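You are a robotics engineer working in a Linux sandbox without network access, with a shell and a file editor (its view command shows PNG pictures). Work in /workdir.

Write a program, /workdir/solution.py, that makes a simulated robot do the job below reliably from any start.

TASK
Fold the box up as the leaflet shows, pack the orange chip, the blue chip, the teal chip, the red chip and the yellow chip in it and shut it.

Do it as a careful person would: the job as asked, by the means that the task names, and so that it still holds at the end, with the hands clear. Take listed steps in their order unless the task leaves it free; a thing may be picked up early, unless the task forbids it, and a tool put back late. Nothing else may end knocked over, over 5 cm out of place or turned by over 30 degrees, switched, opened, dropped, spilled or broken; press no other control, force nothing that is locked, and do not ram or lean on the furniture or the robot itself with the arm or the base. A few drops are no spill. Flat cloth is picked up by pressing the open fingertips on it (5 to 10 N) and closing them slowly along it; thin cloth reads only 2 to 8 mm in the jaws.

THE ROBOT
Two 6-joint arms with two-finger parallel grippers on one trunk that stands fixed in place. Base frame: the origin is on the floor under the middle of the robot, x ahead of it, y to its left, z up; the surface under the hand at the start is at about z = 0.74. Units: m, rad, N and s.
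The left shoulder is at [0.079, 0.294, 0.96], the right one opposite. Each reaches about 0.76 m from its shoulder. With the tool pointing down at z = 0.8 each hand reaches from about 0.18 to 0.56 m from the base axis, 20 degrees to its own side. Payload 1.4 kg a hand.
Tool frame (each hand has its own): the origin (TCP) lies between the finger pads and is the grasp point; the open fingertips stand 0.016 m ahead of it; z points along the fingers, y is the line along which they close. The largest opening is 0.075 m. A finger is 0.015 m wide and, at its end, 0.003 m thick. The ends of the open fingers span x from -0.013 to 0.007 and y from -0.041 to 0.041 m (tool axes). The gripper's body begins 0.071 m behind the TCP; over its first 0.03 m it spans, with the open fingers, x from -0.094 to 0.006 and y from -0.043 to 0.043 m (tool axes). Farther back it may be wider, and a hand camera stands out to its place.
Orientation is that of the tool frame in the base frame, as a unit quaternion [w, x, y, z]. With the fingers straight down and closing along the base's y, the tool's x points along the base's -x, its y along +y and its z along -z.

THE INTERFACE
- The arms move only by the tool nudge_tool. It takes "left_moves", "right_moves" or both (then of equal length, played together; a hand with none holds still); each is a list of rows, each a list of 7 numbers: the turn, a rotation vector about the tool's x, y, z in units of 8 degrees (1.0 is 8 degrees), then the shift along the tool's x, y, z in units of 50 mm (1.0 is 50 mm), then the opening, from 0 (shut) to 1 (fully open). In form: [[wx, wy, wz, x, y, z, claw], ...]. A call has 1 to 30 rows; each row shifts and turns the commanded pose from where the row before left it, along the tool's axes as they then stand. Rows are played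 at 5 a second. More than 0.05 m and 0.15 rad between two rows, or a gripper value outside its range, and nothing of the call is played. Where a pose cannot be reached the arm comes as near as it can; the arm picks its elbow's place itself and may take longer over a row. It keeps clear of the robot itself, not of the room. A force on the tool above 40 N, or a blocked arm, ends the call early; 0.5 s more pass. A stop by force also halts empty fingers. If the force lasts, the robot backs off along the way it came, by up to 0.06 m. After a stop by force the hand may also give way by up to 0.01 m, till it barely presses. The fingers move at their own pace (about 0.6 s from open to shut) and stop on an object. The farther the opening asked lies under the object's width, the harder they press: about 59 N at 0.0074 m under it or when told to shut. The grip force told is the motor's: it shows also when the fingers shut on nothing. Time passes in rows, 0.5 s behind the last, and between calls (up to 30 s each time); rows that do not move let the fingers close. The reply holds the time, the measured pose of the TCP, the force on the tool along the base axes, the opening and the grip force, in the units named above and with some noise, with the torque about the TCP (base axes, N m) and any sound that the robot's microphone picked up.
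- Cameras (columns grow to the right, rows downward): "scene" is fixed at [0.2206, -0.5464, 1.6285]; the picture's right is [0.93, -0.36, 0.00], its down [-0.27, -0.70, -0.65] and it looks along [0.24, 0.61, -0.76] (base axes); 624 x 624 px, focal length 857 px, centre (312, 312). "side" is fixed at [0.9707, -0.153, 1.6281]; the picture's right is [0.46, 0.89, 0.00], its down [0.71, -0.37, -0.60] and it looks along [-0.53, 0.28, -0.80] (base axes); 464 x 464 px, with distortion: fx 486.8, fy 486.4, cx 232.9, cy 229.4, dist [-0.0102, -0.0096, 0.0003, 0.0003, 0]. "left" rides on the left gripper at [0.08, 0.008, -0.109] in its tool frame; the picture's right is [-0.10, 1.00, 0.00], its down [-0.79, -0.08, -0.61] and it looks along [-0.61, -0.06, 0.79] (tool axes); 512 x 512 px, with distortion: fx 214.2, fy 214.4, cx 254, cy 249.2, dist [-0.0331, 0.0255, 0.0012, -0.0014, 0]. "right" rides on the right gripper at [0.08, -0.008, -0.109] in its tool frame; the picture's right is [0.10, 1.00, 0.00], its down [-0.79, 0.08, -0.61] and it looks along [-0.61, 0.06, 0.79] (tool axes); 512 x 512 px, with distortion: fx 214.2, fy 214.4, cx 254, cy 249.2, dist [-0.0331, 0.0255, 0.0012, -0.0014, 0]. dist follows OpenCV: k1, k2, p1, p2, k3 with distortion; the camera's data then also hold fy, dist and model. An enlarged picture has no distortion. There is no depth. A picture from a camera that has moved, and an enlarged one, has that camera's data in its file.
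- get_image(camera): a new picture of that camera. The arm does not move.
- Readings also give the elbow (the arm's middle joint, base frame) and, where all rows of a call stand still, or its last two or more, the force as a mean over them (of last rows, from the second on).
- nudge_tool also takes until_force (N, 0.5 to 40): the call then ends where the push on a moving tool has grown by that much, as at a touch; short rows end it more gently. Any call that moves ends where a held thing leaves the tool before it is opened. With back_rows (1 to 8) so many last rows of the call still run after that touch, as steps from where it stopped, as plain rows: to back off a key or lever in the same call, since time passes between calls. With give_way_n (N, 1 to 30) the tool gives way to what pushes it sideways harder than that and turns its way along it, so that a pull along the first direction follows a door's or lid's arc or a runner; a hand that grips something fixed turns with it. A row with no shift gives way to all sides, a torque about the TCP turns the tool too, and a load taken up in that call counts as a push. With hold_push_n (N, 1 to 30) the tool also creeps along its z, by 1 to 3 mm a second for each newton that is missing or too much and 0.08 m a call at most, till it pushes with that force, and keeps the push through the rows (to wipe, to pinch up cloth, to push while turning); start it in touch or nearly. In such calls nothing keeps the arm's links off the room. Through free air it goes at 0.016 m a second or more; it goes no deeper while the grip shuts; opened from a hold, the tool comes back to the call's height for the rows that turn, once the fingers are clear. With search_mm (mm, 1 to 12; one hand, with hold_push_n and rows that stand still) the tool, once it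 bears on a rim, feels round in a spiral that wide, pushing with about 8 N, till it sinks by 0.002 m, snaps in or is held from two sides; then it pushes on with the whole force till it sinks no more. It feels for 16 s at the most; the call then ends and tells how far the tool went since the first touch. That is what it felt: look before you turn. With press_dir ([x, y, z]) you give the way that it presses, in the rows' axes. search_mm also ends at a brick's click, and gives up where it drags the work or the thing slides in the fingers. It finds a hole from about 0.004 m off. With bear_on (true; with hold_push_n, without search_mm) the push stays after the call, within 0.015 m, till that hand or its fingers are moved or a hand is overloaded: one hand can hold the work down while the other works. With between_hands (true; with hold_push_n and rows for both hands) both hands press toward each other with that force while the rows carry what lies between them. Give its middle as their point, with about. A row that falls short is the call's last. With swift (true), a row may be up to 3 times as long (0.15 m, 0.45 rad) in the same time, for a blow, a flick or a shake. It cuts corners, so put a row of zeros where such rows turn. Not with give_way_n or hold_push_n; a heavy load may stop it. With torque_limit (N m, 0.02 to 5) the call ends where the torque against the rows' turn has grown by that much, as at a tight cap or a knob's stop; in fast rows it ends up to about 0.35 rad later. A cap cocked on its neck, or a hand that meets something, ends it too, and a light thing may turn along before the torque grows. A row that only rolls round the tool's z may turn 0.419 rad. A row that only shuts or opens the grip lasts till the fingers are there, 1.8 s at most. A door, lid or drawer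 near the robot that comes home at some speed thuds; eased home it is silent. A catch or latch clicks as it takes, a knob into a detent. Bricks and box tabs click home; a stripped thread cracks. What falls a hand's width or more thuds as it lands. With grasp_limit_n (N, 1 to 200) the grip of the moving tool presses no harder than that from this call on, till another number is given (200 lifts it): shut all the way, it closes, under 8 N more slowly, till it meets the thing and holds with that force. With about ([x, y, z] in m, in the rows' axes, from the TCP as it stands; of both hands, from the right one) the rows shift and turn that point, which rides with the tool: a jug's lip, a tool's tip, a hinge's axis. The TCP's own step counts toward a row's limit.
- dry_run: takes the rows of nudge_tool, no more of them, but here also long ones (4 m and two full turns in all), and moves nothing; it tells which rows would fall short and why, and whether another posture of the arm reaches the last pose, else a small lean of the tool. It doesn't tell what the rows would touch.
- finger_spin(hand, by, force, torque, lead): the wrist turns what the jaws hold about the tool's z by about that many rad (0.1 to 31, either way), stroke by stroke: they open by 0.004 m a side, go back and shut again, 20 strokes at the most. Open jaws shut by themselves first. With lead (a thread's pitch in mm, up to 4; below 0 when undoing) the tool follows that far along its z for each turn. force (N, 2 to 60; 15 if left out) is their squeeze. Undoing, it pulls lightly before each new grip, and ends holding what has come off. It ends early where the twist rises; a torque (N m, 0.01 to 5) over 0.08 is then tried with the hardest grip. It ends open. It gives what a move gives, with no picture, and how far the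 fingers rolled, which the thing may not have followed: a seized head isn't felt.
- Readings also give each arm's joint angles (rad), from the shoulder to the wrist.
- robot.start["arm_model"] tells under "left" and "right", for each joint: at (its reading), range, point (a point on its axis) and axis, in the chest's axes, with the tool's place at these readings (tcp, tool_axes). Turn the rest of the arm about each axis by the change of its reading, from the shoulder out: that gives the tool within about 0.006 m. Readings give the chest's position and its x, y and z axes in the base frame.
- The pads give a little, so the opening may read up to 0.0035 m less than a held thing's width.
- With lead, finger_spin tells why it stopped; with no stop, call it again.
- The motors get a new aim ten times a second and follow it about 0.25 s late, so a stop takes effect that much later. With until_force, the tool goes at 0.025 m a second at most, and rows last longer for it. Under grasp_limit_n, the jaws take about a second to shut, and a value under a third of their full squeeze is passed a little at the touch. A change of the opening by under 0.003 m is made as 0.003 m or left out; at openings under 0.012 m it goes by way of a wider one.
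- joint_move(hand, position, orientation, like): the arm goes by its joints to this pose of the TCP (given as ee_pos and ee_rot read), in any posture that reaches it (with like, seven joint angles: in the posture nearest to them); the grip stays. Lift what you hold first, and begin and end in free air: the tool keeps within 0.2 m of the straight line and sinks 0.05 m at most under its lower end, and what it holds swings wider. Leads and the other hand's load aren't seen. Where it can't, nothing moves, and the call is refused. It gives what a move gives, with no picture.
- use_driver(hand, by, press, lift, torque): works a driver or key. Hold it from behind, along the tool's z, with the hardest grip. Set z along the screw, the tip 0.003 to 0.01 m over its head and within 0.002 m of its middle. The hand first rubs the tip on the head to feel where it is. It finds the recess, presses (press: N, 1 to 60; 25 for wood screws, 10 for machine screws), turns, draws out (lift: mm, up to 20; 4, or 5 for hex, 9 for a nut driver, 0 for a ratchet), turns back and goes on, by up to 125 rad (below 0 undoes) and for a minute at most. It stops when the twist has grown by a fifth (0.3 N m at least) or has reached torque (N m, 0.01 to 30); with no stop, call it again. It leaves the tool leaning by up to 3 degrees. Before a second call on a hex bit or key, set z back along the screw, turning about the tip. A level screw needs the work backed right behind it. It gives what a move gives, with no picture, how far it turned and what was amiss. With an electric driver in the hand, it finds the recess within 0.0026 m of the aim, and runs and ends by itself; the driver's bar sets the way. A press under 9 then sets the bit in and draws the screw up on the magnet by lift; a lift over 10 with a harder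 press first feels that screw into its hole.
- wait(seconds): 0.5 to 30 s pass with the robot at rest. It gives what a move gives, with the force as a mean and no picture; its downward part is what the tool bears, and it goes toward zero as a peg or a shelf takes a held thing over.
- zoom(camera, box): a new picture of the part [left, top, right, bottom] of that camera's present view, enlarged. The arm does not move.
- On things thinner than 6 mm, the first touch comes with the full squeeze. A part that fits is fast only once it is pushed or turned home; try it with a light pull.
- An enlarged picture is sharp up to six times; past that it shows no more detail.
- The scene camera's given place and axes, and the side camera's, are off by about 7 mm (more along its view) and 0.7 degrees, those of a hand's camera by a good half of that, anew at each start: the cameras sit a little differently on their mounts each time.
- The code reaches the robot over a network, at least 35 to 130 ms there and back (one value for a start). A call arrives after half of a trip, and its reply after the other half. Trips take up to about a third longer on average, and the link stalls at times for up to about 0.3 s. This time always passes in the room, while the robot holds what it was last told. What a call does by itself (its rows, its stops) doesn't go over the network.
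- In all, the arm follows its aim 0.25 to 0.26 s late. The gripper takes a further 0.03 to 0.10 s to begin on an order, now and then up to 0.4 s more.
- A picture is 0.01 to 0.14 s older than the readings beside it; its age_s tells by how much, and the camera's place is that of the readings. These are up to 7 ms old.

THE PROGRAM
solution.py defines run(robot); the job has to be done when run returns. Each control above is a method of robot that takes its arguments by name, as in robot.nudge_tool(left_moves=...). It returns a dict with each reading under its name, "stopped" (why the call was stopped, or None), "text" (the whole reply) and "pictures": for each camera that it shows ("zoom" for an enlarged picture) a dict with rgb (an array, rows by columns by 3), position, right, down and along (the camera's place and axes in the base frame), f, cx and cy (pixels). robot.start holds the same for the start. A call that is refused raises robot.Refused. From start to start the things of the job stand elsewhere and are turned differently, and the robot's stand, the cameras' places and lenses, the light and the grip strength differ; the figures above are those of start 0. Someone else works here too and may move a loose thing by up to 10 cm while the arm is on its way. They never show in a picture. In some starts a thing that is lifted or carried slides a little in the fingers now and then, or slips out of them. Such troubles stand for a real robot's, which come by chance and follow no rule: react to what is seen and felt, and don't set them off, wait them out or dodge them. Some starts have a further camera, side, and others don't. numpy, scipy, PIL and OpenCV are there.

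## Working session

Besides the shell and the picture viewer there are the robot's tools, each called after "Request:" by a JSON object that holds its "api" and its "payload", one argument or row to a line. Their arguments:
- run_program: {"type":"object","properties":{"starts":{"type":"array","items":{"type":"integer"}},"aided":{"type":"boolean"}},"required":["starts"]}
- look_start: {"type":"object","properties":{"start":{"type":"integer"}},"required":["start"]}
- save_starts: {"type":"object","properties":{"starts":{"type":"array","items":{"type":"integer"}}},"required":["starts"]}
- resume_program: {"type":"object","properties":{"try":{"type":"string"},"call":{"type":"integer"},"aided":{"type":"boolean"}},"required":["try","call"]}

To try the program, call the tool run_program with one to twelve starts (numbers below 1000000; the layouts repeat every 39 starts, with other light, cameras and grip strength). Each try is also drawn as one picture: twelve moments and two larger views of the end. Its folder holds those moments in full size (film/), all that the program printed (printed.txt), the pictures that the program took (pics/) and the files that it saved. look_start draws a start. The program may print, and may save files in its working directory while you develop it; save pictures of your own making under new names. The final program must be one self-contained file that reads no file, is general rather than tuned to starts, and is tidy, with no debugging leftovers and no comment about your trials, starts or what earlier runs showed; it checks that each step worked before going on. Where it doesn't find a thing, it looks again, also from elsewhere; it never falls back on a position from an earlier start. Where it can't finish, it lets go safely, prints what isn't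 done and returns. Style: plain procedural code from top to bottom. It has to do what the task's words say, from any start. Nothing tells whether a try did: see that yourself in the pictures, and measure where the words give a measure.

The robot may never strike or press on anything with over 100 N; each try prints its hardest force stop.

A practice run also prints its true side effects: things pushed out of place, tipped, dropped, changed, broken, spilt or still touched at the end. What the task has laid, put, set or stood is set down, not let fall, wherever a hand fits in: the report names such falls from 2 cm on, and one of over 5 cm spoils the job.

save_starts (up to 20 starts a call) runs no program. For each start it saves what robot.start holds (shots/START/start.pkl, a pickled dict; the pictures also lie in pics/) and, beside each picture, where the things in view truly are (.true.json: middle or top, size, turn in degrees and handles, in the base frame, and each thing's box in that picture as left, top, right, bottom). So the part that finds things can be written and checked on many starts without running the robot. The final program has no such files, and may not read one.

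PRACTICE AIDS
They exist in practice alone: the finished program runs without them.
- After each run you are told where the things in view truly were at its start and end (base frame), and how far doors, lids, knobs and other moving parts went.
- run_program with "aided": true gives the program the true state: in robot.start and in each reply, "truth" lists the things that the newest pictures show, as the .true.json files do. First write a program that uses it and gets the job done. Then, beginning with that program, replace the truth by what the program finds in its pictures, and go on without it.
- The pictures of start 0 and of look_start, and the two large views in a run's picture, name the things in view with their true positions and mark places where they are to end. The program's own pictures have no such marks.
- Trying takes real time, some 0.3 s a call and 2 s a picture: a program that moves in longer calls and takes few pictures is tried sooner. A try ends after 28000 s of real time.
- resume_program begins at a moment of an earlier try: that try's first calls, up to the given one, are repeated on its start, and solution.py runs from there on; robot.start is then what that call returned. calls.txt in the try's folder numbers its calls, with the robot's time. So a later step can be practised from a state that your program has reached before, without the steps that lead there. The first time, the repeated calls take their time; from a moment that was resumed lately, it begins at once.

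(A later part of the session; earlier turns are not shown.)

```bash
cd /workdir/src; cat c_see_box.py; cat z_dev.py
```

```text
# ---------------------------------------------------------------- seeing the box

SLOTS = [np.array([(s * 34.7, -64.2), (s * 71.6, -64.2), (s * 71.6, -59.8), (s * 34.7, -59.8)][::-s]) / 1000 for s in (1, -1)]
TURNS = 12
# Where creases that hang on one another tend to end up.
WRAPPED = {"front wall": 89, "wall top": 84, "inner wall": 96, "right front ear": 90, "left front ear": 90, "right side": 89, "left side": 89}
GUESSES = [WRAPPED, {"front wall": 0, "wall top": 15, "inner wall": 0}, {"front wall": 0, "wall top": 45, "inner wall": 0},
           {"front wall": 0, "wall top": 85, "inner wall": 0}, {"front wall": 30, "wall top": 75, "inner wall": 5},
           {"front wall": 55, "wall top": 75, "inner wall": 45},
           {"back wall": 35, "lid": 0}, {"back wall": 57, "lid": 54, "flap": 30}, {"back wall": 88, "lid": 70, "flap": 30},
           {"back wall": 88, "lid": 93, "flap": 86}]


def make_plan():
    """The flat blank as a picture at two pixels a mm, in which each panel has its number and the rest is -1."""
    plan = np.full((1000, 1000), -1, np.int16)
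    for k, outline in [*enumerate(panel[3] for panel in PANELS.values()), *((-1, slot) for slot in SLOTS)]:
        cv2.fillPoly(plan, [np.int32((outline * 2000 + (500, 400)) * 16)], k, shift=4)
    return plan


def panel_at(points):
    return PLAN[tuple(np.clip(points[..., k] * 2000 + zero + 0.5, 0, 999).astype(int) for k, zero in ((1, 400), (0, 500)))]


def make_edges():
    """Points on both faces along all cut edges and creases: their panel, place, outward way, face and whether on a crease."""
    rows = []
    for k, (parent, _, _, outline) in enumerate(PANELS.values()):
        for ring in [outline] + SLOTS * (k == 0):
            for a, b in zip(ring, np.roll(ring, -1, 0)):
                out, count = unit((b[1] - a[1], a[0] - b[0])), int(np.linalg.norm(b - a) / 0.005 + 0.3)
                for p in a + np.outer((np.arange(count) + 0.5) / max(count, 1), b - a):
                    beyond = panel_at(p + 0.001 * out)
                    crease = beyond >= 0 and NAMES[beyond] == parent
                    if beyond < 0 or crease:
                        rows += [(k, *(p - crease * face * 0.0012 * out), face * CARD / 2, *out, 0, face, crease) for face in (1, -1)]
    rows = np.array(rows)
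    return dict(panel=rows[:, 0].astype(int), point=rows[:, 1:4], out=rows[:, 4:7], face=rows[:, 7], crease=rows[:, 8] > 0)


PLAN = make_plan()
EDGES = make_edges()


def hidden(points, eye, frames, own=-1):
    """Which points the box's panels, other than their own, hide from the eye."""
    local, eyes = ((p - frames[:, None, :3, 3]) @ frames[:, :3, :3] for p in (points, eye))
    t = local[..., 2] / (local[..., 2] - eyes[..., 2] + 1e-9)
    number = np.arange(len(NAMES))[:, None]
    crossed = panel_at(local[..., :2] + t[..., None] * (eyes - local)[..., :2]) == number
    return (crossed & (t > 0) & (t < 1) & (number != own)).any(0)


def edge_points(pose, angles, eye=None):
    """The box's edge points and their directions in the base frame, and which of them an eye at that place sees."""
    frames, k = np.array(list(panel_frames(pose, angles).values())), EDGES["panel"]
    R = frames[k, :3, :3]
    points = np.einsum("nij,nj->ni", R, EDGES["point"]) + frames[k, :3, 3]
    along = np.einsum("nij,nj->ni", R, np.cross(UP, EDGES["out"]))
    if eye is None:
        return points, along
    ray = np.einsum("nji,nj->ni", R, eye - points)
    seen = (ray[:, 2] * EDGES["face"] > 0) | (np.sum(ray * EDGES["out"], 1) > 0)
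    seen &= ~EDGES["crease"] | (np.array([0] + [angles[name] for name in NAMES[1:]])[k] > 45)
    seen &= points[:, 2] > TABLE - 0.003
    seen[seen] = ~hidden(points[seen], eye, frames, k[seen])
    return points, along, seen


def prepare(view):
    """Add to a view its gradients, and maps of how near each pixel lies to an edge of each direction, at three widths."""
    g = np.log(cv2.GaussianBlur(view["rgb"].astype(np.float32), (0, 0), 0.8) + 10)
    warm = g[..., 0] - g[..., 2]
    planes = np.dstack([g.mean(2), 0.8 * cv2.GaussianBlur(warm, (0, 0), 0.8)])
    gx, gy = (cv2.Sobel(planes, cv2.CV_32F, *order, scale=1 / 8) for order in ((1, 0), (0, 1)))
    xx, xy, yy = (gx * gx).sum(2), (gx * gy).sum(2), (gy * gy).sum(2)
    strength, way = np.sqrt(np.hypot(xx - yy, 2 * xy)), np.arctan2(2 * xy, xx - yy) / 2
    v, u = np.indices(warm.shape, np.float32)
    ridge = np.all([strength >= cv2.remap(strength, u + s * np.cos(way), v + s * np.sin(way), cv2.INTER_LINEAR) for s in (1, -1)], 0)
    # The gripper is grey and shows below its fingertips.
    tips = project(view, apply(inverse(view["mount"]), [(0.006, s * OPEN / 2, TIP + 0.002) for s in (1, -1)]))
    free = cv2.erode(np.uint8((v < tips[:, 1].min()) | (warm > 0.33) | (warm < -0.55)), np.ones((7, 7)), borderValue=0) > 0
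    faint = max(0.011, 1.9 * np.median(strength[free]))
    maps = np.zeros((3, TURNS, *warm.shape), np.float32)
    for k in range(TURNS):
        aligned = ridge & free & (np.cos(2 * (way - k * math.pi / TURNS)) > math.cos(D(34)))
        for least in (faint, 2.5 * faint):
            distance = cv2.distanceTransform(np.uint8(~(aligned & (strength > least))), cv2.DIST_L2, 5)
            for level, width in enumerate((5, 2.2, 1)):
                near = np.exp(-0.5 * np.minimum(distance / width, 5) ** 2)
                maps[level, k] += (near - 0.7 * cv2.blur(near, (31, 31)) - 0.15) * free / 2
    view.update(gradients=np.dstack([gx, gy]), free=free, faint=faint, maps=maps)
    return view


def pixels(view, points, along):
    """Where points show in a view, and the direction across their edges there."""
    c = apply(inverse(view["pose"]), points)
    uv = project(view, c)
    t = project(view, c + 0.001 * along @ view["pose"][:3, :3]) - uv
    return uv, np.arctan2(t[..., 0], -t[..., 1])


def read_map(view, level, uv, across):
    rows, columns = view["free"].shape
    u, v = np.clip(uv[..., 0] + 0.5, 0, columns - 1).astype(int), np.clip(uv[..., 1] + 0.5, 0, rows - 1).astype(int)
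    return view["maps"][level][np.round(across * TURNS / math.pi).astype(int) % TURNS, v, u]


def agreement(view, pose, angles, level, known=True):
    """How much of the box's edges, posed and folded like this, lies on edges of the picture."""
    points, along, seen = edge_points(pose, angles, view["pose"][:3, 3])
    weight = known * np.where(EDGES["crease"], 0.3, 1) / np.repeat(np.maximum(seen[::2] * 1 + seen[1::2], 1), 2)
    return read_map(view, level, *pixels(view, points[seen], along[seen])) @ weight[seen]


def search(view, points, along, pose, reach, spin, level=0, count=4):
    """The best few places for a rigid set of edge points, within reach and spin (degrees) of pose."""
    step = (0.006, 0.0025, 0.001)[level] * np.linalg.norm(pose[:3, 3] - view["pose"][:3, 3]) * 900 / view["f"]
    middle, size = points.mean(0), np.linalg.norm(points - points.mean(0), axis=1).mean()
    shifts = np.arange(-math.ceil(reach / step), math.ceil(reach / step) + 1) * step
    grid = np.array([(x, y, 0) for x in shifts for y in shifts])
    spins = np.linspace(-D(spin), D(spin), 2 * math.ceil(D(spin) * size / step) + 1)
    moves, scores = [hinge(middle, UP, a) for a in spins], []
    for T in moves:
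        turned = apply(T, points)
        uv = project(view, np.float32(apply(inverse(view["pose"]), turned)) + np.float32(grid @ view["pose"][:3, :3])[:, None])
        if reach > 0.1:
            across = pixels(view, turned + grid[:, None], along @ T[:3, :3].T)[1]
        else:
            across = pixels(view, turned, along @ T[:3, :3].T)[1]
        scores.append(read_map(view, level, uv, across).sum(1))
    scores = np.reshape(scores, (len(spins), len(shifts), len(shifts)))
    peaks = np.flatnonzero(scores == maximum_filter(scores, 5))
    return [shifted(moves[k // len(grid)], grid[k % len(grid)]) @ pose for k in peaks[np.argsort(-scores.flat[peaks])[:count]]]


def known_edges(creases):
    """Which edge points do not hang on any of these creases."""
    def hangs(name):
        return name is not None and (name in creases or hangs(PANELS[name][0]))

    return np.array([not hangs(name) for name in NAMES])[EDGES["panel"]]


def place_box(view, pose, angles, reach, spin, known):
    """The box's best pose within reach and spin of this one, by its known edge points."""
    def best(pose, reach, spin, level, count):
        points, along, seen = edge_points(pose, angles, view["pose"][:3, 3])
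        use = np.flatnonzero(seen & known)[::(5, 2, 1)[level]]
        return search(view, points[use], along[use], pose, reach, spin, level, count)

    poses = [best(pose, 0.007, 2.5, 1, 1)[0] for pose in best(pose, reach, spin, 0, 4 if reach < 0.05 else 10)]
    return max(poses, key=lambda pose: agreement(view, pose, angles, 1, known))


def refine(view, pose, angles, known, loose={}, camera=(D(0.1), 0.0006), widths=(3, 2, 1.5, 1.5)):
    """Fit the camera, the box's pose and the loose creases (name: spread in degrees) to the nearest edges of the picture.

    Gives the view with its camera refitted, the pose, the angles, the share of edge points that fit and the fit's information.
    """
    spread = np.r_[np.repeat(camera, 3), [0.02, 0.02, 0.2] if camera[1] < 0.01 else [1e-6] * 3, list(loose.values())]

    def state(x):
        x = x * spread
        return (dict(view, pose=view["pose"] @ twist(x[:6])), pose @ flat_pose(*x[6:9], z=0),
                {**angles, **{name: angles[name] + d for name, d in zip(loose, x[9:])}})

    def where(x):
        moved, *box = state(x)
        return pixels(moved, *(part[seen] for part in edge_points(*box)))

    x = np.zeros(len(spread))
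    for width in widths:
        moved, *box = state(x)
        points, along, seen = edge_points(*box, moved["pose"][:3, 3])
        uv = np.clip(pixels(moved, points, along)[0] + 0.5, 0, np.array(view["free"].shape[::-1]) - 1).astype(int)
        seen &= known & view["free"][uv[:, 1], uv[:, 0]]
        if seen.sum() < 60:
            return dict(view=view, pose=pose, angles=angles, share=0)
        uv, across = where(x)
        n = np.c_[np.cos(across), np.sin(across)]
        steps = np.linspace(-width - 1, width + 1, 25)
        line = np.float32(uv[:, None] + steps[:, None] * n[:, None])
        g = cv2.remap(view["gradients"], line[..., 0], line[..., 1], cv2.INTER_LINEAR)
        r = np.linalg.norm(g[..., :2] * n[:, None, :1] + g[..., 2:] * n[:, None, 1:], axis=2)
        peak = (r[:, 1:-1] >= r[:, :-2]) & (r[:, 1:-1] > r[:, 2:]) & (r[:, 1:-1] > view["faint"])
        worth = peak * np.minimum(r[:, 1:-1] / view["faint"], 3) * np.exp(-0.5 * (steps[1:-1] / width * 1.5) ** 2)
        offset, found = steps[1:-1][worth.argmax(1)], worth.max(1) > 0
        J = np.array([np.sum((where(x + 1e-3 * d)[0] - uv) * n, 1) * 1e3 for d in np.eye(len(x))]).T
        dx = np.zeros(len(x))
        for scale in (width, width / 2, width / 2.5):
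            weight = found / (1 + ((offset - J @ dx) / scale) ** 2) ** 2 / (2.5 * scale) ** 2
            information = J.T @ (J * weight[:, None]) + np.eye(len(x))
            dx = np.linalg.solve(information, J.T @ (weight * offset) - x)
        x = x + dx
    moved, pose, angles = state(x)
    return dict(view=moved, pose=pose, angles=angles, share=np.mean(found & (abs(offset - J @ dx) < 1)),
                information=information / np.outer(spread, spread))


def fit_blank(view, pose, reach, spin):
    """Fit the camera, which may be degrees off, to the flat blank somewhere near pose; None if the blank does not show."""
    flat, known = dict.fromkeys(NAMES[1:], 0), known_edges([])
    points, along, seen = edge_points(pose, flat, view["pose"][:3, 3])
    use = np.flatnonzero(seen & (EDGES["face"] > 0))[::3]
    for tilt in ((0, 0), (1, 0), (-1, 0), (0, 1), (0, -1)):
        tilted = dict(view, pose=view["pose"] @ frame(turn(D(4) * np.array([*tilt, 0]))))
        fits = [refine(tilted, place, flat, known, camera=(0.07, 0.02), widths=(16, 12, 9, 6, 4))
                for place in search(tilted, points[use], along[use], pose, reach, spin, count=3 if spin < 90 else 10)]
        fit = max(fits, key=lambda fit: agreement(fit["view"], fit["pose"], flat, 1))
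        fit = refine(fit["view"], fit["pose"], flat, known, camera=(0.03, 0.01), widths=(4, 3, 2, 1.5, 1.5))
        if fit["share"] > 0.7 and agreement(fit["view"], fit["pose"], flat, 1) > 60:
            return fit
    return None


def worth(fits, angles, levels=(1, 2)):
    return sum(agreement(fit["view"], fit["pose"], angles, level) for fit in fits for level in levels)


def scan(fits, angles, name, span, step, levels):
    """The angles with this crease at its best within span of where it is; a change has to earn a little."""
    choices = [{**angles, name: angles[name] + change} for change in np.arange(-span, span + 1, step)
               if change == 0 or angles[name] + change > -3 or name == "flap"]
    return max(choices, key=lambda choice: worth(fits, choice, levels) - 0.05 * abs(choice[name] - angles[name]))


def loose_creases(names):
    """The creases, besides these, that are bent and not locked in the front wall."""
    return [name for name, angle in BOX["angles"].items() if angle > 3 and name not in names and not (BOX["wrapped"] and name in WRAPPED)]


def fit_box(view, names):
    """Find the box in a view by all of it that does not hang on the named creases; None if it does not show there."""
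    known, bent = known_edges(names), loose_creases(names)
    fits = []
    for reach, spin, least in ((0.03, 12, 0.6), (0.14, 40, 0.48), (0.25, 180, 0.6)):
        fit = dict(view=view, pose=place_box(view, BOX["pose"], BOX["angles"], reach, spin, known))
        angles = BOX["angles"]
        for name in bent:
            angles = scan([fit], angles, name, 14, 2, [1])
        fits.append(refine(view, fit["pose"], angles, known, dict.fromkeys(bent, 3)))
        fit = max(fits, key=lambda fit: agreement(fit["view"], fit["pose"], fit["angles"], 1, known))
        if fit["share"] > least:
            return fit
    return None


def fit_creases(fits, names):
    """The named creases' angles by all these views, as a last fit, and by how much that beats any other reading."""
    angles = fits[-1]["angles"]
    if len(names) == 1:
        # A crease that was bent further seldom stands lower than before, and never stays far past square.
        choices = [{**angles, names[0]: a} for a in range(-2, 112, 1 if names[0] == "back wall" else 2)]
        worths = np.array([worth(fits, choice) - 0.5 * np.clip(angles[names[0]] - 8 - choice[names[0]], 0, 16)
                           - max(0, choice[names[0]] - 96) for choice in choices])
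    else:
        choices = [angles] + [{**angles, **guess} for guess in GUESSES if names[0] in guess]
        for span, step, levels in ((18, 3, (0, 1)), (6, 1.5, (1, 2))):
            for name in names:
                choices = [scan(fits, choice, name, span, step, levels) for choice in choices]
        worths = np.array([worth(fits, choice) for choice in choices])
    best = choices[worths.argmax()]
    others = [w for w, choice in zip(worths, choices) if abs(choice[names[0]] - best[names[0]]) > 9]
    fit = refine(fits[-1]["view"], fits[-1]["pose"], best, known_edges([]), dict.fromkeys(names, 1.5), widths=(2, 1.5))
    return fit, worths.max() - max(others, default=0)
# ---------------------------------------------------------------- dev hooks
import glob, os, pickle, sys, traceback
DEV = dict(calls=0, truth=[], ang={}, n=0, resume=None)
def log(*a):
    with open("log.txt", "a") as f: print(*a, file=f)
TRUE_NAME = {n: "box " + n.replace("flap", "lid flap").replace(" wing", " lid wing") for n in NAMES[1:]}
def absorb(r):
    if not isinstance(r, dict) or not r.get("truth"): return
    DEV["truth"] = r["truth"]
    for t in r["truth"]:
        for n, tn in TRUE_NAME.items():
            if t["name"] == tn: DEV["ang"][n] = t["now"]; DEV.setdefault("when", {})[n] = DEV["calls"]
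        if t["name"] == "box": DEV["pose"] = flat_pose(*t["centre"][:2], D(t["yaw"])); DEV["tilt"] = t["tilt"]
        if t["name"].endswith("chip"): DEV[t["name"]] = t
class Spy:
    def __init__(self, robot): self.r = robot; self.start = robot.start; self.Refused = robot.Refused
    def __getattr__(self, k):
        def call(**kw):
            DEV["calls"] += 1; r = getattr(self.r, k)(**kw); absorb(r)
            if k == "joint_move": log("   sync", DEV["calls"], kw["hand"], "was off", (twist_of(inverse(ARMS[kw["hand"]]["aim"]) @ read_pose(kw["hand"])) * [57, 57, 57, 1e3, 1e3, 1e3]).round(1), r["stopped"] or ""); DEV["time"] = r["time"]
            if k == "nudge_tool":
                DEV["time"] = r["time"]
                note = " ".join(l for l in r["text"].split("\n") if l and not re.match(r"(stops so|time|left_|right_|chest|truth|\w+ joints allow)", l))
                if note and "passed its limit" not in note: log("   >", DEV["calls"], note[:DEV.get("long", 400 if "held" in note else 70)])
            if k == "wait": DEV["time"] = r["time"]
            return r
        return call
STOP_AT = None
_take_view = take_view
def take_view(hand, points):
    view = _take_view(hand, points); os.makedirs("views", exist_ok=True); DEV["views"] = DEV.get("views", 0) + 1
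    f = sys._getframe(1); who = []
    while f: who.append(f); f = f.f_back
    kind = next(f for f in who if f.f_code.co_name in ("look", "sight_blank", "find_blank", "find_chip", "find_board") and "hand" in f.f_locals or f.f_code.co_name.startswith("find_"))
    pickle.dump(dict(view={k: v for k, v in view.items() if k not in ("maps", "gradients", "free")}, kind={"sight_blank": "cal", "find_chip": "chip", "find_board": "board"}.get(kind.f_code.co_name, kind.f_code.co_name),
                     names=kind.f_locals.get("names"), colour=kind.f_locals.get("colour"), before=dict(BOX, angles=dict(BOX["angles"])), truth=DEV["truth"], board=dict(BOARD), gauge=DEV.get("gauge"),
                     true_pose=DEV.get("pose"), true_angles=dict(DEV["ang"]), when=dict(DEV.get("when", {})), call=DEV["calls"]), open(f"views/{DEV['calls']:04d}.pkl", "wb"))
    return view
def brief(ang): return " ".join(f"{''.join(w[0] for w in n.split()) if ' ' in n else n}={a:.0f}" for n, a in ang.items() if abs(a) > 1.5)
def save_state():
    pics = {k: dict(p, rgb=np.zeros((len(p["rgb"]), 1, 3), np.uint8)) for k, p in NOW["robot"].start["pictures"].items()}
    pickle.dump(dict(ARMS=ARMS, BOX=BOX, BOARD=BOARD, CHIPS=CHIPS, DEV=DEV, NOW={k: v for k, v in NOW.items() if k != "robot"}, name=DEV["step"], pictures=pics), open(f"state_{DEV['calls']:04d}.pkl", "wb"))
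_look = look
def look(*names, hand="left"):
    before, call, n = BOX["pose"], DEV["calls"], DEV.get("views", 0); r = _look(*names, hand=hand); save_state(); out = []
    for name in names:
        t = DEV["ang"].get(name) if DEV.get("when", {}).get(name, 0) > call else None; a = BOX["angles"][name]
        out.append(f"{''.join(w[0] for w in name.split())}{a:.0f}" + ("?" if t is None and "gauge" in DEV else "" if t is None or abs(t - a) < 4 else f"/{t:.0f}"))
    moved = (inverse(before) @ BOX["pose"])[:2, 3] * 1000
    if np.linalg.norm(moved) > 6: out.append("mv%.0f,%.0f" % tuple(moved))
    if "gauge" in DEV:
        e = inverse(DEV["pose"]) @ DEV["gauge"] @ BOX["pose"]
        if np.linalg.norm(e[:2, 3]) > .0035 or abs(yaw_of(e)) > .02: out.append("err%.0f,%.0f,%.0f" % (*e[:2, 3] * 1000, math.degrees(yaw_of(e))))
        if DEV["tilt"]: out.append(f"tilt{DEV['tilt']}")
    log("L", DEV["calls"], DEV.pop("last", "")[:12].replace("roll_up", "r").replace("sweep_ear", "e").replace(":True", "+").replace(":False", "") + "(" + " ".join(out) + ")" + "*" * (DEV["views"] - n - 1))
    log("#", DEV["calls"], BOX["pose"][:2, 3].round(3), round(math.degrees(yaw_of(BOX["pose"]))), brief(BOX["angles"]), "| true", brief(DEV["ang"]))
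    return r
_sight_chip = sight_chip
def sight_chip(view, colour, near, reach):
    c = _sight_chip(view, colour, near, reach); t = DEV.get(colour + " chip")
    log("   ", colour, "none" if c is None else ("in %.0f,%.0f,%.0f" % (*apply(inverse(BOX["pose"]), c[:3, 3])[:2] * 1000, (math.degrees(yaw_of(c) - yaw_of(BOX["pose"])) + 45) % 90 - 45) if in_box(c[:3, 3]) else "at %.0f,%.0f" % tuple(c[:2, 3] * 1000))
        + (" e%.0f,%.0f,%.0f" % tuple((apply(DEV["gauge"], c[:3, 3]) + .008 * UP - t["centre"]) * 1000) + (f" tilt{t['tilt']}" if t["tilt"] else "") if t and "gauge" in DEV else ""))
    return c
_persist = persist
def persist(step, *args):
    name = " ".join([step.__name__, *args])
    if DEV["resume"]:
        if DEV["resume"] != name: return
        DEV["resume"] = None
    if STOP_AT == name: raise Stuck("dev stop")
    DEV["step"] = name; save_state()
    log(f"== {name} @{DEV['calls']} t={DEV.get('time', 0):.0f} lv", *[round(a["level"] * 1000) for a in ARMS.values()])
    def traced(*a):
        try: return step(*a)
        except Exception as e:
            log("   ERR", repr(e)[:120], [(f.name, f.lineno) for f in traceback.extract_tb(e.__traceback__)][1:5]); raise
    _persist(traced, *args)
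    if name == "calibrate" and "pose" in DEV:
        DEV["gauge"] = DEV["pose"] @ inverse(BOX["pose"]); log("   gauge", ((DEV["pose"] - BOX["pose"])[:2, 3] * 1000).round(), round(math.degrees(yaw_of(DEV["gauge"])), 1))
_wake = wake
def wake(robot):
    spy = Spy(robot); absorb(robot.start); NOW["robot"] = spy
    if robot.start["time"] == 0: _wake(spy)
    if robot.start["time"] > 0:
        states = [pickle.load(open(f, "rb")) for f in sorted(glob.glob("/workdir/runs/*_start" + os.getcwd().split("start")[-1] + "/state_*.pkl"))[::-1][:400]]
        s = min((s for s in states if s["DEV"].get("time")), key=lambda s: abs(s["DEV"]["time"] - robot.start["time"]))
        ARMS.update(s["ARMS"]); BOX.update(s["BOX"]); BOARD.update(s["BOARD"]); CHIPS.update(s["CHIPS"]); DEV.update(s["DEV"], resume=s["name"]); NOW.update(s["NOW"]); spy.start = dict(robot.start, pictures=s["pictures"])
        BOX.setdefault("felt", 0.0)
        for a in ARMS.values(): a.setdefault("level", 0.0); a.setdefault("unsure", True)
        log("resume dt", robot.start["time"] - s["DEV"]["time"])
        if abs(s["DEV"]["time"] - robot.start["time"]) > 1.5:
            log("inexact resume"); r = robot.start; NOW["reply"] = r
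            for h, a in ARMS.items():
                a.update(aim=read_pose(h), gap=min(read_gap(h), OPEN), trim=a["bias"]); spy.joint_move(hand=h, position=r[h + "_ee_pos"], orientation=r[h + "_ee_rot"], like=r[h + "_joint angles"])
            absorb(r)
def keep(rgb):
    DEV["shown"] = DEV.get("shown", 0) + 1; cv2.imwrite(f"s{DEV['shown']:02d}.png", rgb[..., ::-1])
def show(hand, box=(130, 90, 380, 340)): keep(NOW["robot"].zoom(camera=hand, box=list(box))["pictures"]["zoom"]["rgb"])
def spring(h):
    q = ik(h, read_pose(h)); T, J = fk(h, q); tau = (q - ik(h, ARMS[h]["aim"]) + ARMS[h]["bias"]) / SOFT
    p = apply(T, (0, 0, TIP)); M = np.array([np.r_[np.cross(a, p - o), a] for o, a in J]); w = np.array([1, 1, 1, 5, 5, 5.])
    return np.linalg.lstsq(np.r_[M * w[:, None], np.c_[np.zeros((3, 3)), np.eye(3) * 3]], np.r_[tau * w, 0, 0, 0], rcond=None)[0][:3]
def tell(tag, h, name, *names):
    C = crease_frame(name, DEV["pose"]); T = inverse(C) @ true_pose(h); g = read_gap(h); tips = sorted((apply(T, (.004, k * g / 2, TIP)) * 1000 for k in (1, -1)), key=lambda p: p[0])
    log(tag if tag[0] == "#" else "  " + tag, "I", tips[0].round(1), "O", tips[1][::2].round(1), "psi", round(math.degrees(math.atan2(T[0, 2], -T[2, 2]))), "F", (C[:3, :3].T @ spring(h)).round(), "box", (DEV["pose"][:2, 3] * 1000).round(), round(NOW["reply"][h + "_contact_force"][2]), "G", round(read_grip(h)), f"g{g*1000:.1f}", *[DEV["ang"].get(n) for n in (name, *names)], f"tilt{DEV['tilt']}" if DEV["tilt"] else "")
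_attempt = attempt
def attempt(step, *args, **options):
    def traced(*a, **k):
        try: return step(*a, **k)
        except Blocked as e:
            log("   BLOCKED", step.__name__, re.sub(r"stopped in | hand|the force on the tool passed its limit at|\(the re.*", "", str(e))[:70], [f.lineno for f in traceback.extract_tb(e.__traceback__)][1:3]); raise
    r = _attempt(traced, *args, **options)
    if step is not view_from_above: DEV["last"] = step.__name__ + ("" if r is None else f":{r}")
    return r
_fit_arms = fit_arms
def fit_arms(sightings):
    e = _fit_arms(sightings)
    if len(sightings) > 16 and sightings[-1][0] == "left":
        log("   cal", len(e), "right", sum(s[0] == "right" for s in sightings), "worst", np.sort(e)[-4:].round())
        for h, a in ARMS.items(): log("#  ", h, np.degrees(a["offsets"]).round(1), (a["shift"][:2, 3] * 1000).round(), (twist_of(inverse(a["told_mount"]) @ a["mount"]) * [57, 57, 57, 1e3, 1e3, 1e3]).round(1))
    return e
def peek(tag, names=("back wall", "lid", "flap", "right wing", "left wing"), cams=("side", "scene"), half=0.13, kept=True):
    for cam in cams:
        if cam in NOW["robot"].start["pictures"]:
            p = NOW["robot"].start["pictures"][cam]; c = apply(inverse(camera_pose(p)), apply(DEV["pose"], (0, 0.01, .04))); u, v = project(p, c); h = half * p["f"] / c[2]; n = len(p["rgb"])
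            u, v = np.clip((u, v), h, n - h); rgb = NOW["robot"].zoom(camera=cam, box=[int(u - h), int(v - h), int(u + h), int(v + h)])["pictures"]["zoom"]["rgb"].copy()
            if kept: cv2.putText(rgb, str(tag), (4, 24), 0, .9, (255, 255, 0), 2); keep(rgb); kept = False
    call = DEV["calls"] - len(cams)
    log("  ", tag, *[f"{n[0]}{n.split()[-1][0]}={DEV['ang'].get(n)}" + "?" * (DEV["when"].get(n, 0) <= call) for n in names], "box", (DEV["pose"][:2, 3] * 1000).round(), round(math.degrees(yaw_of(DEV["pose"]))), f"tilt{DEV['tilt']}" if DEV["tilt"] else "",
        *[x for h in ARMS for x in (h[0], (apply(inverse(DEV["pose"]) @ true_pose(h), (0, 0, TIP)) * 1000).round(), (DEV["pose"][:3, :3].T @ spring(h)).round())])
_move = move
def move(hand, poses, gap=None, load=None, **options):
    r = _move(hand, poses, gap, load, **options)
    f = sys._getframe(1)
    if "pose" in DEV and hand == "right" and f.f_code.co_name in ("follow", "wrap_wall"):
        tell(f"#w {DEV['calls']}", "right", "front wall", "wall top", "inner wall", "left front ear", "right front ear", "left side", "right side")
    if f.f_code.co_name == "leave_wall": log("   felt", round(BOX["felt"] * 1000, 1))
    if f.f_code.co_name == "carry" and options.get("grasp_limit_n") == 20: log("#   carry gap", round(read_gap("left") * 1000, 1), read_grip("left"))
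    return r
```

```bash
cd /workdir/src; cat b_arm.py c_cam.py c_see_chips.py; cat /tmp/sub.py
```

```text
# ---------------------------------------------------------------- the arms

SHOULDER = {"left": np.array([0.06, 0.3, 0.96]), "right": np.array([0.06, -0.3, 0.96])}
LOW = np.array([-2.55, -1.5, 0.12, -1.52, 0.06, -2.04])
HIGH = np.array([2.55, 2.03, 3.03, 1.52, 3.08, 2.04])
# An arm at the joint angles HOME, from its shoulder: a point on each axis with that axis, and the tool.
HOME = np.array([0, 0, 1, 1, 1, 0]) * math.pi / 2
JOINTS = np.array([[[0, 0, 0], [0, 0, -1]], [[0.02, 0, 0], [0, 1, 0]], [[0.02, 0, 0.264], [0, 1, 0]],
                   [[0.265, 0, 0.324], [0, 1, 0]], [[0.265, 0, 0.25], [1, 0, 0]], [[0.265, 0, 0.25], [0, 0, 1]]])
TOOL = frame(np.diag([-1.0, 1, -1]), (0.221, 0, 0.0837))
# Give per N m of each joint: of its motor, which the readings show, and of its gear, which they do not.
SOFT = np.array([0.0038, 0.0035, 0.005, 0.06, 0.057, 0.1])
SAG = np.radians([0, 0.04, 0.1, 0.6, 0.4, 0])
PARK = {"left": frame(tool_axes(0.6, 0.4), (0.33, 0.52, 0.95)), "right": frame(tool_axes(0, 0.4), (0.36, -0.3, 0.95))}
NOW = {}
ARMS = {}


def fk(hand, q):
    """The tool pose for six joint angles, and each joint's point and axis."""
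    T, joints = frame(p=SHOULDER[hand]), []
    for (point, axis), angle in zip(JOINTS, q - HOME):
        joints.append((apply(T, point), T[:3, :3] @ axis))
        T = T @ hinge(point, axis, angle)
    return T @ TOOL, joints


def ik(hand, T):
    """Joint angles for a tool pose, elbow up; None where it is too far."""
    w = apply(T, (-0.044, 0, -0.1663)) - SHOULDER[hand]
    azimuth = math.atan2(w[1], w[0])
    R = turn(UP * -azimuth) @ T[:3, :3]
    pitch, lean = math.atan2(R[0, 2], -R[2, 2]), math.asin(np.clip(R[1, 2], -1, 1))
    x, z = math.hypot(w[0], w[1]) - 0.02 - 0.074 * math.sin(pitch), w[2] + 0.074 * math.cos(pitch)
    upper, fore, kink = 0.264, math.hypot(0.245, 0.06), math.atan2(0.06, 0.245)
    c = (x * x + z * z - upper ** 2 - fore ** 2) / (2 * upper * fore)
    if abs(c) >= 1:
        return None
    bend = math.acos(c)
    shoulder = math.atan2(x, z) - math.atan2(fore * math.sin(bend), upper + fore * math.cos(bend))
    rest = turn([-lean, 0, 0]) @ turn([0, pitch, 0]) @ R
    return np.array([-azimuth, shoulder, bend + kink, math.pi - pitch - shoulder - bend - kink, math.pi / 2 + lean,
                     math.atan2(-rest[0, 1], rest[1, 1])])


def sag(T, joints):
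    """How far the arm's own weight bends its gears."""
    points, axes = np.array(joints).transpose(1, 0, 2)
    masses = [(1.47, (points[1] + points[2]) / 2, 2), (0.98, (points[2] + points[3]) / 2, 3), (0.87, points[4], 4),
              (0.7, apply(T, (-0.04, 0, -0.1)), 6)]
    levers = np.array([sum(kg * (p - points[j]) for kg, p, borne_by in masses if j < borne_by) for j in range(6)])
    return -9.81 * SAG * (axes[:, 0] * levers[:, 1] - axes[:, 1] * levers[:, 0])


def margin(hand, T):
    """How far, in rad, the pose lies inside the joints' ranges."""
    q, offsets = ik(hand, inverse(ARMS[hand]["shift"]) @ T), ARMS[hand]["offsets"]
    return -9 if q is None else min((q - offsets - LOW).min(), (HIGH - q + offsets).min())


def radial(hand, point):
    return math.atan2(*(point - SHOULDER[hand])[1::-1])


def radius(hand, point):
    return np.linalg.norm((point - SHOULDER[hand])[:2])


def far_pitch(hand, point, least):
    """How many degrees the hand has to be tipped out to reach a point near the table."""
    return max(least, 31 + (radius(hand, point) - 0.6) * 230)


def read_pose(hand):
    w, x, y, z = NOW["reply"][hand + "_ee_rot"]
    return frame(Rotation.from_quat([x, y, z, w]).as_matrix(), NOW["reply"][hand + "_ee_pos"])


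def read_gap(hand):
    return NOW["reply"][hand + "_finger_gap"]


def read_grip(hand):
    return NOW["reply"][hand + "_grip_force"]


def true_pose(hand):
    """Where the tool really is, by its readings, the calibration and the load that the motors show."""
    arm = ARMS[hand]
    q = ik(hand, read_pose(hand))
    bent = SAG / SOFT * (q - ik(hand, arm["aim"]) + arm["bias"])
    return lifted(arm["shift"] @ fk(hand, q + arm["offsets"] + sag(*fk(hand, q)) + bent)[0], arm["level"])


def aim_for(hand, T, load=None):
    """The command that puts the real tool at T while it bears load: (force on the tool, its point in the tool)."""
    arm = ARMS[hand]
    q = ik(hand, inverse(arm["shift"]) @ lifted(T, -arm["level"]))
    if q is not None:
        pose, joints = fk(hand, q)
        q = q - arm["offsets"] - sag(pose, joints) + arm["trim"]
        if load is not None:
            q -= (SOFT + SAG) * [np.cross(apply(pose, load[1]) - point, load[0]) @ axis for point, axis in joints]
    if q is None or (q < LOW).any() or (q > HIGH).any() or ik(hand, fk(hand, q)[0]) is None:
        raise Blocked(f"the {hand} hand cannot reach {T[:3, 3].round(2)}")
    return fk(hand, q)[0]


def between(hand, a, b, step, swing):
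    """Poses from a to b on a straight line, turning the way the joints would."""
    qa, qb = ik(hand, a), ik(hand, b)
    n = max(1, math.ceil(np.linalg.norm(b[:3, 3] - a[:3, 3]) / step), math.ceil(np.linalg.norm(turn_of(a[:3, :3].T @ b[:3, :3])) / swing))
    if n > 3:
        n = max(n, math.ceil(abs(qb - qa).max() / swing))
    while True:
        poses = [frame(fk(hand, qa + (qb - qa) * t)[0][:3, :3], a[:3, 3] + (b[:3, 3] - a[:3, 3]) * t) for t in np.arange(1, n + 1) / n]
        if all(np.linalg.norm(turn_of(p[:3, :3].T @ q[:3, :3])) < 0.148 for p, q in zip([a] + poses, poses)):
            return poses
        n += 1


def rows_for(start, path):
    rows = []
    for pose, gap in path:
        d = twist_of(inverse(start) @ pose)
        rows.append([*map(float, d[:3] / D(8)), *map(float, d[3:] / 0.05), float(np.clip(gap / OPEN, 0, 1))])
        start = pose
    return rows


def move(hand, poses, gap=None, load=None, step=0.03, swing=0.12, holding=False, **options):
    """Take the real tool through poses; gap and load hold for all of them or are given for each."""
    arm = ARMS[hand]
    poses = [poses] if isinstance(poses, np.ndarray) else poses
    gaps = np.broadcast_to(arm["gap"] if gap is None else gap, len(poses))
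    loads = load if isinstance(load, list) else [load] * len(poses)
    arm["unsure"] |= load is not None
    path, last, last_gap = [], arm["aim"], gaps[0]
    for pose, gap, load in zip(poses, gaps, loads):
        part = between(hand, last, aim_for(hand, pose, load), step, swing)
        path += zip(part, np.linspace(last_gap, gap, len(part) + 1)[1:])
        last, last_gap = part[-1], gap
    slips = 0
    while path:
        reply = NOW["reply"] = NOW["robot"].nudge_tool(**{hand + "_moves": rows_for(arm["aim"], path[:30])}, **options)
        NOW["clicks"] += reply["text"].count("click")
        arm["aim"], arm["gap"] = path[:30][-1]
        stopped = reply["stopped"] or ("out of reach" if "out of reach" in reply["text"] else "")
        if not stopped:
            path = path[30:]
            continue
        # A stop sets the commands of both hands back to where the hands stand.
        other = "left" if hand == "right" else "right"
        pressing = ARMS[other]["aim"]
        for reset in (hand, other) if reply["stopped"] else (hand,):
            ARMS[reset].update(aim=read_pose(reset), unsure=True)
        slips += 1
        # Card that slides between the fingers ends a call too, which matters only when something is carried.
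        if holding or slips > 8 or "held thing" not in stopped:
            arm["gap"] = min(read_gap(hand), OPEN) if read_grip(hand) < 15 else 0
            raise Blocked(stopped)
        if np.linalg.norm((pressing - ARMS[other]["aim"])[:3, 3]) > 0.005:
            back = [(pose, ARMS[other]["gap"]) for pose in between(other, ARMS[other]["aim"], pressing, step, swing)]
            NOW["robot"].nudge_tool(**{other + "_moves": rows_for(ARMS[other]["aim"], back)})
            ARMS[other]["aim"] = pressing
        row = re.search(r"row (\d+)", stopped)
        path = path[min(int(row[1]) if row else 30, len(path)) - 1:]
        path = [(pose, path[0][1]) for pose in between(hand, arm["aim"], path[0][0], step, swing)] + path[1:]


def can_go(hand, poses):
    """Whether the hand gets through these poses within its reach and clear of the robot."""
    try:
        aims = [ARMS[hand]["aim"]] + [aim_for(hand, T) for T in poses]
    except Blocked:
        return False
    path = [(pose, OPEN) for a, b in zip(aims, aims[1:]) for pose in between(hand, a, b, 0.05, 0.14)[::-3][::-1]]
    try:
        return "short" not in NOW["robot"].dry_run(**{hand + "_moves": rows_for(aims[0], path)})["text"]
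    except NOW["robot"].Refused:
        return False


def settle(hand, T, gap=None, **options):
    """Go to T in free air and trim away the error that the joints' friction leaves."""
    arm = ARMS[hand]
    arm["trim"] = arm["bias"]
    move(hand, [T] * 2, gap, **options)
    arm["trim"] = np.clip(ik(hand, arm["aim"]) - ik(hand, read_pose(hand)), -0.03, 0.03)
    arm["bias"] = 0.7 * arm["bias"] + 0.3 * arm["trim"]


def correct(hand, T, gain):
    """Trim the next commands by a share of the way that is still missing to T."""
    arm = ARMS[hand]
    error = ik(hand, inverse(arm["shift"]) @ T) - ik(hand, inverse(arm["shift"]) @ true_pose(hand))
    most = np.array([0.02, 0.02, 0.025, 0.12, 0.12, 0.05])
    arm["trim"] = np.clip(arm["trim"] + gain * error, -most, most)


def restate(hand):
    """Rows are relative, and a stop or a load leaves their origin unsure; a joint move in free air fixes it again."""
    T = read_pose(hand)
    x, y, z, w = map(float, Rotation.from_matrix(T[:3, :3]).as_quat())
    try:
        NOW["reply"] = NOW["robot"].joint_move(hand=hand, position=T[:3, 3].tolist(), orientation=[w, x, y, z],
                                               like=NOW["reply"][hand + "_joint angles"])
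    except NOW["robot"].Refused:
        return
    ARMS[hand].update(aim=T, unsure=False)


def rise(hand, height=0.085):
    """Go straight up until the fingertips are this high above the table, tipping the hand out where reach asks for it."""
    T = true_pose(hand)
    dz = TABLE + TIP + height - T[2, 3]
    if dz > 0.003:
        axis = np.cross(T[:3, 3] - SHOULDER[hand], UP)
        tipped = [lifted(frame(turn(unit(axis) * a) @ T[:3, :3], T[:3, 3]), dz) for a in (0, 0.15, 0.3, 0.45)]
        move(hand, max(tipped, key=lambda U: min(margin(hand, U), 0.12, margin(hand, T))))
    lag = twist_of(inverse(ARMS[hand]["aim"]) @ read_pose(hand))
    if ARMS[hand]["unsure"] or np.linalg.norm(lag[:3]) > D(2.5) or np.linalg.norm(lag[3:]) > 0.009:
        restate(hand)


def hover(hand, T, gap=None, height=0.085):
    """Rise to the travelling height and go over T."""
    rise(hand, height)
    move(hand, lifted(T, max(0, TABLE + TIP + height - T[2, 3])), gap)


def park(hand, height=0.12):
    rise(hand, height)
    move(hand, PARK[hand])


def let_go(hand):
    """Open the fingers, take the load off the hand and lift it."""
    ARMS[hand]["trim"] = ARMS[hand]["bias"]
    for _ in range(3):
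        try:
            move(hand, [lifted(true_pose(hand), 0.003)] * 2, min(read_gap(hand) + 0.014, OPEN), grasp_limit_n=200)
            return rise(hand)
        except Blocked:
            continue


def wait(seconds):
    NOW["reply"] = NOW["robot"].wait(seconds=seconds)
# ---------------------------------------------------------------- cameras

def camera_pose(pic):
    u, _, vt = np.linalg.svd(np.array([pic["right"], pic["down"], pic["along"]], float).T)
    return frame(u @ vt, pic["position"])


def project(pic, points):
    """Column and row of points that are given in the camera's own axes."""
    x, y = (points[..., k] / np.maximum(points[..., 2], 1e-3) for k in (0, 1))
    if "dist" in pic:
        k1, k2, p1, p2, k3 = pic["dist"]
        x, y = np.clip(x, -2, 2), np.clip(y, -2, 2)
        r2 = x * x + y * y
        g = 1 + r2 * (k1 + r2 * (k2 + r2 * k3))
        x, y = x * g + 2 * p1 * x * y + p2 * (r2 + 2 * x * x), y * g + p1 * (r2 + 2 * y * y) + 2 * p2 * x * y
    return np.stack([pic["cx"] - 0.5 + pic["f"] * x, pic["cy"] - 0.5 + pic.get("fy", pic["f"]) * y], -1)


def wake(robot):
    NOW.update(robot=robot, reply=robot.start, clicks=0)
    for hand in SHOULDER:
        mount = inverse(read_pose(hand)) @ camera_pose(robot.start["pictures"][hand])
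        ARMS[hand] = dict(aim=read_pose(hand), gap=OPEN, trim=np.zeros(6), bias=np.zeros(6), offsets=np.zeros(6),
                          shift=np.eye(4), level=0.0, unsure=False, mount=mount, told_mount=mount)


def hand_camera(hand, q):
    """Where the hand's camera really is, for joint angles that include the sag."""
    arm = ARMS[hand]
    return arm["shift"] @ fk(hand, q + arm["offsets"])[0] @ arm["mount"]


def view_pose(hand, target, distance, heading, pitch, lean=0.0):
    """The tool pose from which the hand's camera sees target well above the fingertips."""
    R, mount = tool_axes(heading, pitch, lean), ARMS[hand]["mount"]
    return frame(R, target - R @ (mount[:3, 3] + distance * mount[:3, :3] @ unit((0, -0.42, 1))))


def take_view(hand, points):
    """An enlarged picture of these points by the hand's camera, with the camera's calibrated pose."""
    arm, whole = ARMS[hand], NOW["robot"].start["pictures"][hand]
    size = len(whole["rgb"])
    uv = np.clip(project(whole, apply(inverse(true_pose(hand) @ arm["mount"]), points)), 0, (size, 0.62 * size))
    half = int(np.clip(np.ptp(uv, axis=0).max() / 2, 45, size / 2))
    u, v = (int(k) for k in np.clip((uv.min(0) + uv.max(0)) / 2, half, size - half))
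    pic = NOW["robot"].zoom(camera=hand, box=[u - half, v - half, u + half, v + half])["pictures"]["zoom"]
    q = ik(hand, camera_pose(pic) @ inverse(arm["told_mount"]))
    q = q + sag(*fk(hand, q))
    return prepare(dict(pic, hand=hand, joints=q, pose=hand_camera(hand, q), mount=arm["mount"]))


def view_from_above(hand, target, reach, turned=0, height=0.11):
    """Put the hand's camera over target and enlarge what lies within reach of it; turned is from the radial."""
    rise(hand)
    for far, share in ((1, 1), (1, 0.7), (1, 0.4), (1, 0), (0.65, 1), (0.65, 0)):
        for extra in (0, 10, -10, 20, -20, 30):
            out, swing = D(np.clip((radius(hand, target) - 0.38) * 110, -17, 28) + extra), turned * share
            poses = [view_pose(hand, target, d, radial(hand, target) + swing, D(12) + out * math.cos(swing), -out * math.sin(swing))
                     for d in np.arange(0.05 + 1.6 * reach * far, 0.7, 0.02)]
            T = next((T for T in poses if T[2, 3] > TABLE + TIP + height), poses[-1])
            if margin(hand, T) > 0.1 and T[0, 3] > 0.24 and T[1, 3] * np.sign(SHOULDER[hand][1]) > -0.2 and can_go(hand, [T]):
                move(hand, [T] * 3, OPEN)
                return take_view(hand, target + [(1.15 * reach * math.cos(a), 1.15 * reach * math.sin(a), 0) for a in np.arange(8) * math.pi / 4])
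    raise Blocked(f"the {hand} camera finds no place to look from")
# ---------------------------------------------------------------- seeing the chips

CHIP_WIDTH, CHIP_HEIGHT = 0.05, 0.016
BOARD_HALF, BOARD_HEIGHT = np.array([0.09, 0.13]), 0.009
HUES = {"red": 4, "orange": 25, "yellow": 44, "teal": 173, "blue": 207}
BOARD = {}
CHIPS = {}


def in_box(point, border=0.0):
    x, y, _ = apply(inverse(BOX["pose"]), point)
    return abs(x) < 0.095 - border and abs(y) < 0.064 - border


def on_board(points, border=0.0):
    """The share of these points that lie over the chips' board, or within border of it."""
    return (abs(apply(inverse(BOARD["pose"]), points)[:, :2]) < BOARD_HALF + border).all(1).mean()


def bed(point):
    """The height of the underside of a chip that lies here."""
    if in_box(point):
        return TABLE + CARD
    return TABLE + BOARD_HEIGHT * min(1, 1.4 * on_board([point + (x, y, 0) for x in (-0.02, 0, 0.02) for y in (-0.02, 0, 0.02)]))


def colour_numbers(rgb):
    """For each pixel the place in HUES of its colour, or -1. Bright light bleaches orange and yellow toward higher hues."""
    hue, saturation, value = cv2.split(cv2.cvtColor(rgb / 255, cv2.COLOR_RGB2HSV))
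    hue = hue - 28 * (0.8 - saturation) * ((hue > 16) & (hue < 90))
    off = abs((hue[..., None] - np.float32(list(HUES.values())) + 180) % 360 - 180)
    nearest = off.argmin(2)
    least = np.where(value > 0.93, np.take((0.3, 0.28, 0.1, 0.2, 0.2), nearest), np.take((0.4, 0.54, 0.42, 0.3, 0.3), nearest))
    return np.where((off.min(2) < 20) & (saturation > least), nearest, -1)


def squares(view, plane, reach, yaws, step):
    """For each colour, the worth and the pose of the square on this plane that looks most like a chip's top."""
    n, half = round((reach + CHIP_WIDTH) / step), round(CHIP_WIDTH / 2 / step)
    grid = np.dstack([*np.meshgrid(*[np.arange(-n, n + 1) * step] * 2), np.zeros((2 * n + 1,) * 2)])
    uv = np.float32(project(view, apply(inverse(view["pose"]) @ plane, grid)))
    frames = np.array(list(panel_frames(BOX["pose"], BOX["angles"]).values()))
    shown = ~hidden(apply(plane, grid).reshape(-1, 3), view["pose"][:3, 3], frames).reshape(grid.shape[:2])
    shown = shown * cv2.remap(np.float32(view["free"]), uv, None, cv2.INTER_NEAREST)
    rgb = cv2.remap(cv2.GaussianBlur(np.float32(view["rgb"]), (0, 0), 0.8), uv, None, cv2.INTER_LINEAR)
    top = np.float32(np.dstack([rgb * shown[..., None], shown]))
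    edge, length = max(1, round(0.002 / step)), half // 3 * 2 + 1

    def mean(picture, size):
        total = cv2.blur(picture, size)
        rgb = total[..., :3] / (total[..., 3:] + 1e-6)
        return rgb, np.log(abs(rgb) + 10) @ np.float32([[0.15, 1.3, 0], [0.15, -1.3, 1], [0.15, 0, -1]]), total[..., 3]

    best = {}
    for yaw in yaws:
        picture = cv2.warpAffine(top, cv2.getRotationMatrix2D((n, n), math.degrees(yaw), 1), top.shape[:2])
        rgb, middle, filled = mean(picture, (2 * (half - edge) + 1,) * 2)
        total = count = 0
        for axis in (0, 1):
            _, strip, whole = mean(picture, (length, edge)[::1 - 2 * axis] if edge % 2 else (length, edge + 1)[::1 - 2 * axis])
            for side in (1, -1):
                def at(values, inset, along):
                    return np.roll(values, (side * (half - inset), along), (axis, 1 - axis))

                for along in (-half * 3 // 5, 0, half * 3 // 5):
                    inner, good = at(strip, edge, along), np.minimum(at(whole, edge, along), at(whole, -edge, along)) > 0.9
                    contrast, uneven = (np.linalg.norm(inner - other, axis=2) for other in (at(strip, -edge, along), middle))
                    total, count = total + good * (np.sqrt(np.minimum(contrast, 0.6)) - 1.5 * np.minimum(uneven, 0.6)), count + good
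        worth, numbers = np.where(filled > 0.45, total / (0.7 * count + 3.6), -1), colour_numbers(rgb)
        for k, colour in enumerate(HUES):
            own = np.where(numbers == k, worth, -1)
            v, u = np.unravel_index(own.argmax(), own.shape)
            if own[v, u] > best.get(colour, (0,))[0]:
                best[colour] = (own[v, u], plane @ flat_pose(0, 0, yaw, 0) @ frame(p=grid[v, u]))
    return best


def sight_chip(view, colour, near, reach):
    """The pose of this chip's underside, if the view shows it within reach of near. Bare wood and card can pass for a dull orange."""
    pose = flat_pose(*near[:2], 0)
    for reach, yaws, step in ((reach, range(0, 90, 6), 0.002), (0.014, range(-6, 7, 3), 0.002), (0.003, range(-3, 4), 0.001)):
        pose[2, 3] = bed(pose[:3, 3]) + CHIP_HEIGHT
        worth, pose = squares(view, pose, reach, np.radians(yaws), step).get(colour, (0, pose))
    return lifted(pose, -CHIP_HEIGHT) if worth > {"orange": 0.3, "yellow": 0.25, "red": 0.2}.get(colour, 0.12) else None


def fit_board(view, middle):
    """The pose of the board that lies about here, and the share of its outline that shows on edges."""
    corners = np.array([(1, -1, 0), (1, 1, 0), (-1, 1, 0), (-1, -1, 0)]) * np.r_[BOARD_HALF, 0]
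    sides = np.roll(corners, -1, 0) - corners
    points, along = np.concatenate([corners + t * sides for t in np.arange(0.025, 1, 0.05)]), np.tile(sides * 4, (20, 1))

    def outline(pose):
        return apply(pose, points), along @ pose[:3, :3].T

    start = flat_pose(*middle[:2], 0, TABLE + BOARD_HEIGHT)
    poses = search(view, *outline(start), start, 0.07, 90, 1, 6)
    shares = [read_map(view, 1, *pixels(view, *outline(pose))).mean() / 0.7 for pose in poses]
    return poses[int(np.argmax(shares))], max(shares)
def sub(f, a, b):
    f = "/workdir/src/" + f; s = open(f).read(); assert s.count(a) >= 1, (f, a); open(f, "w").write(s.replace(a, b))
```

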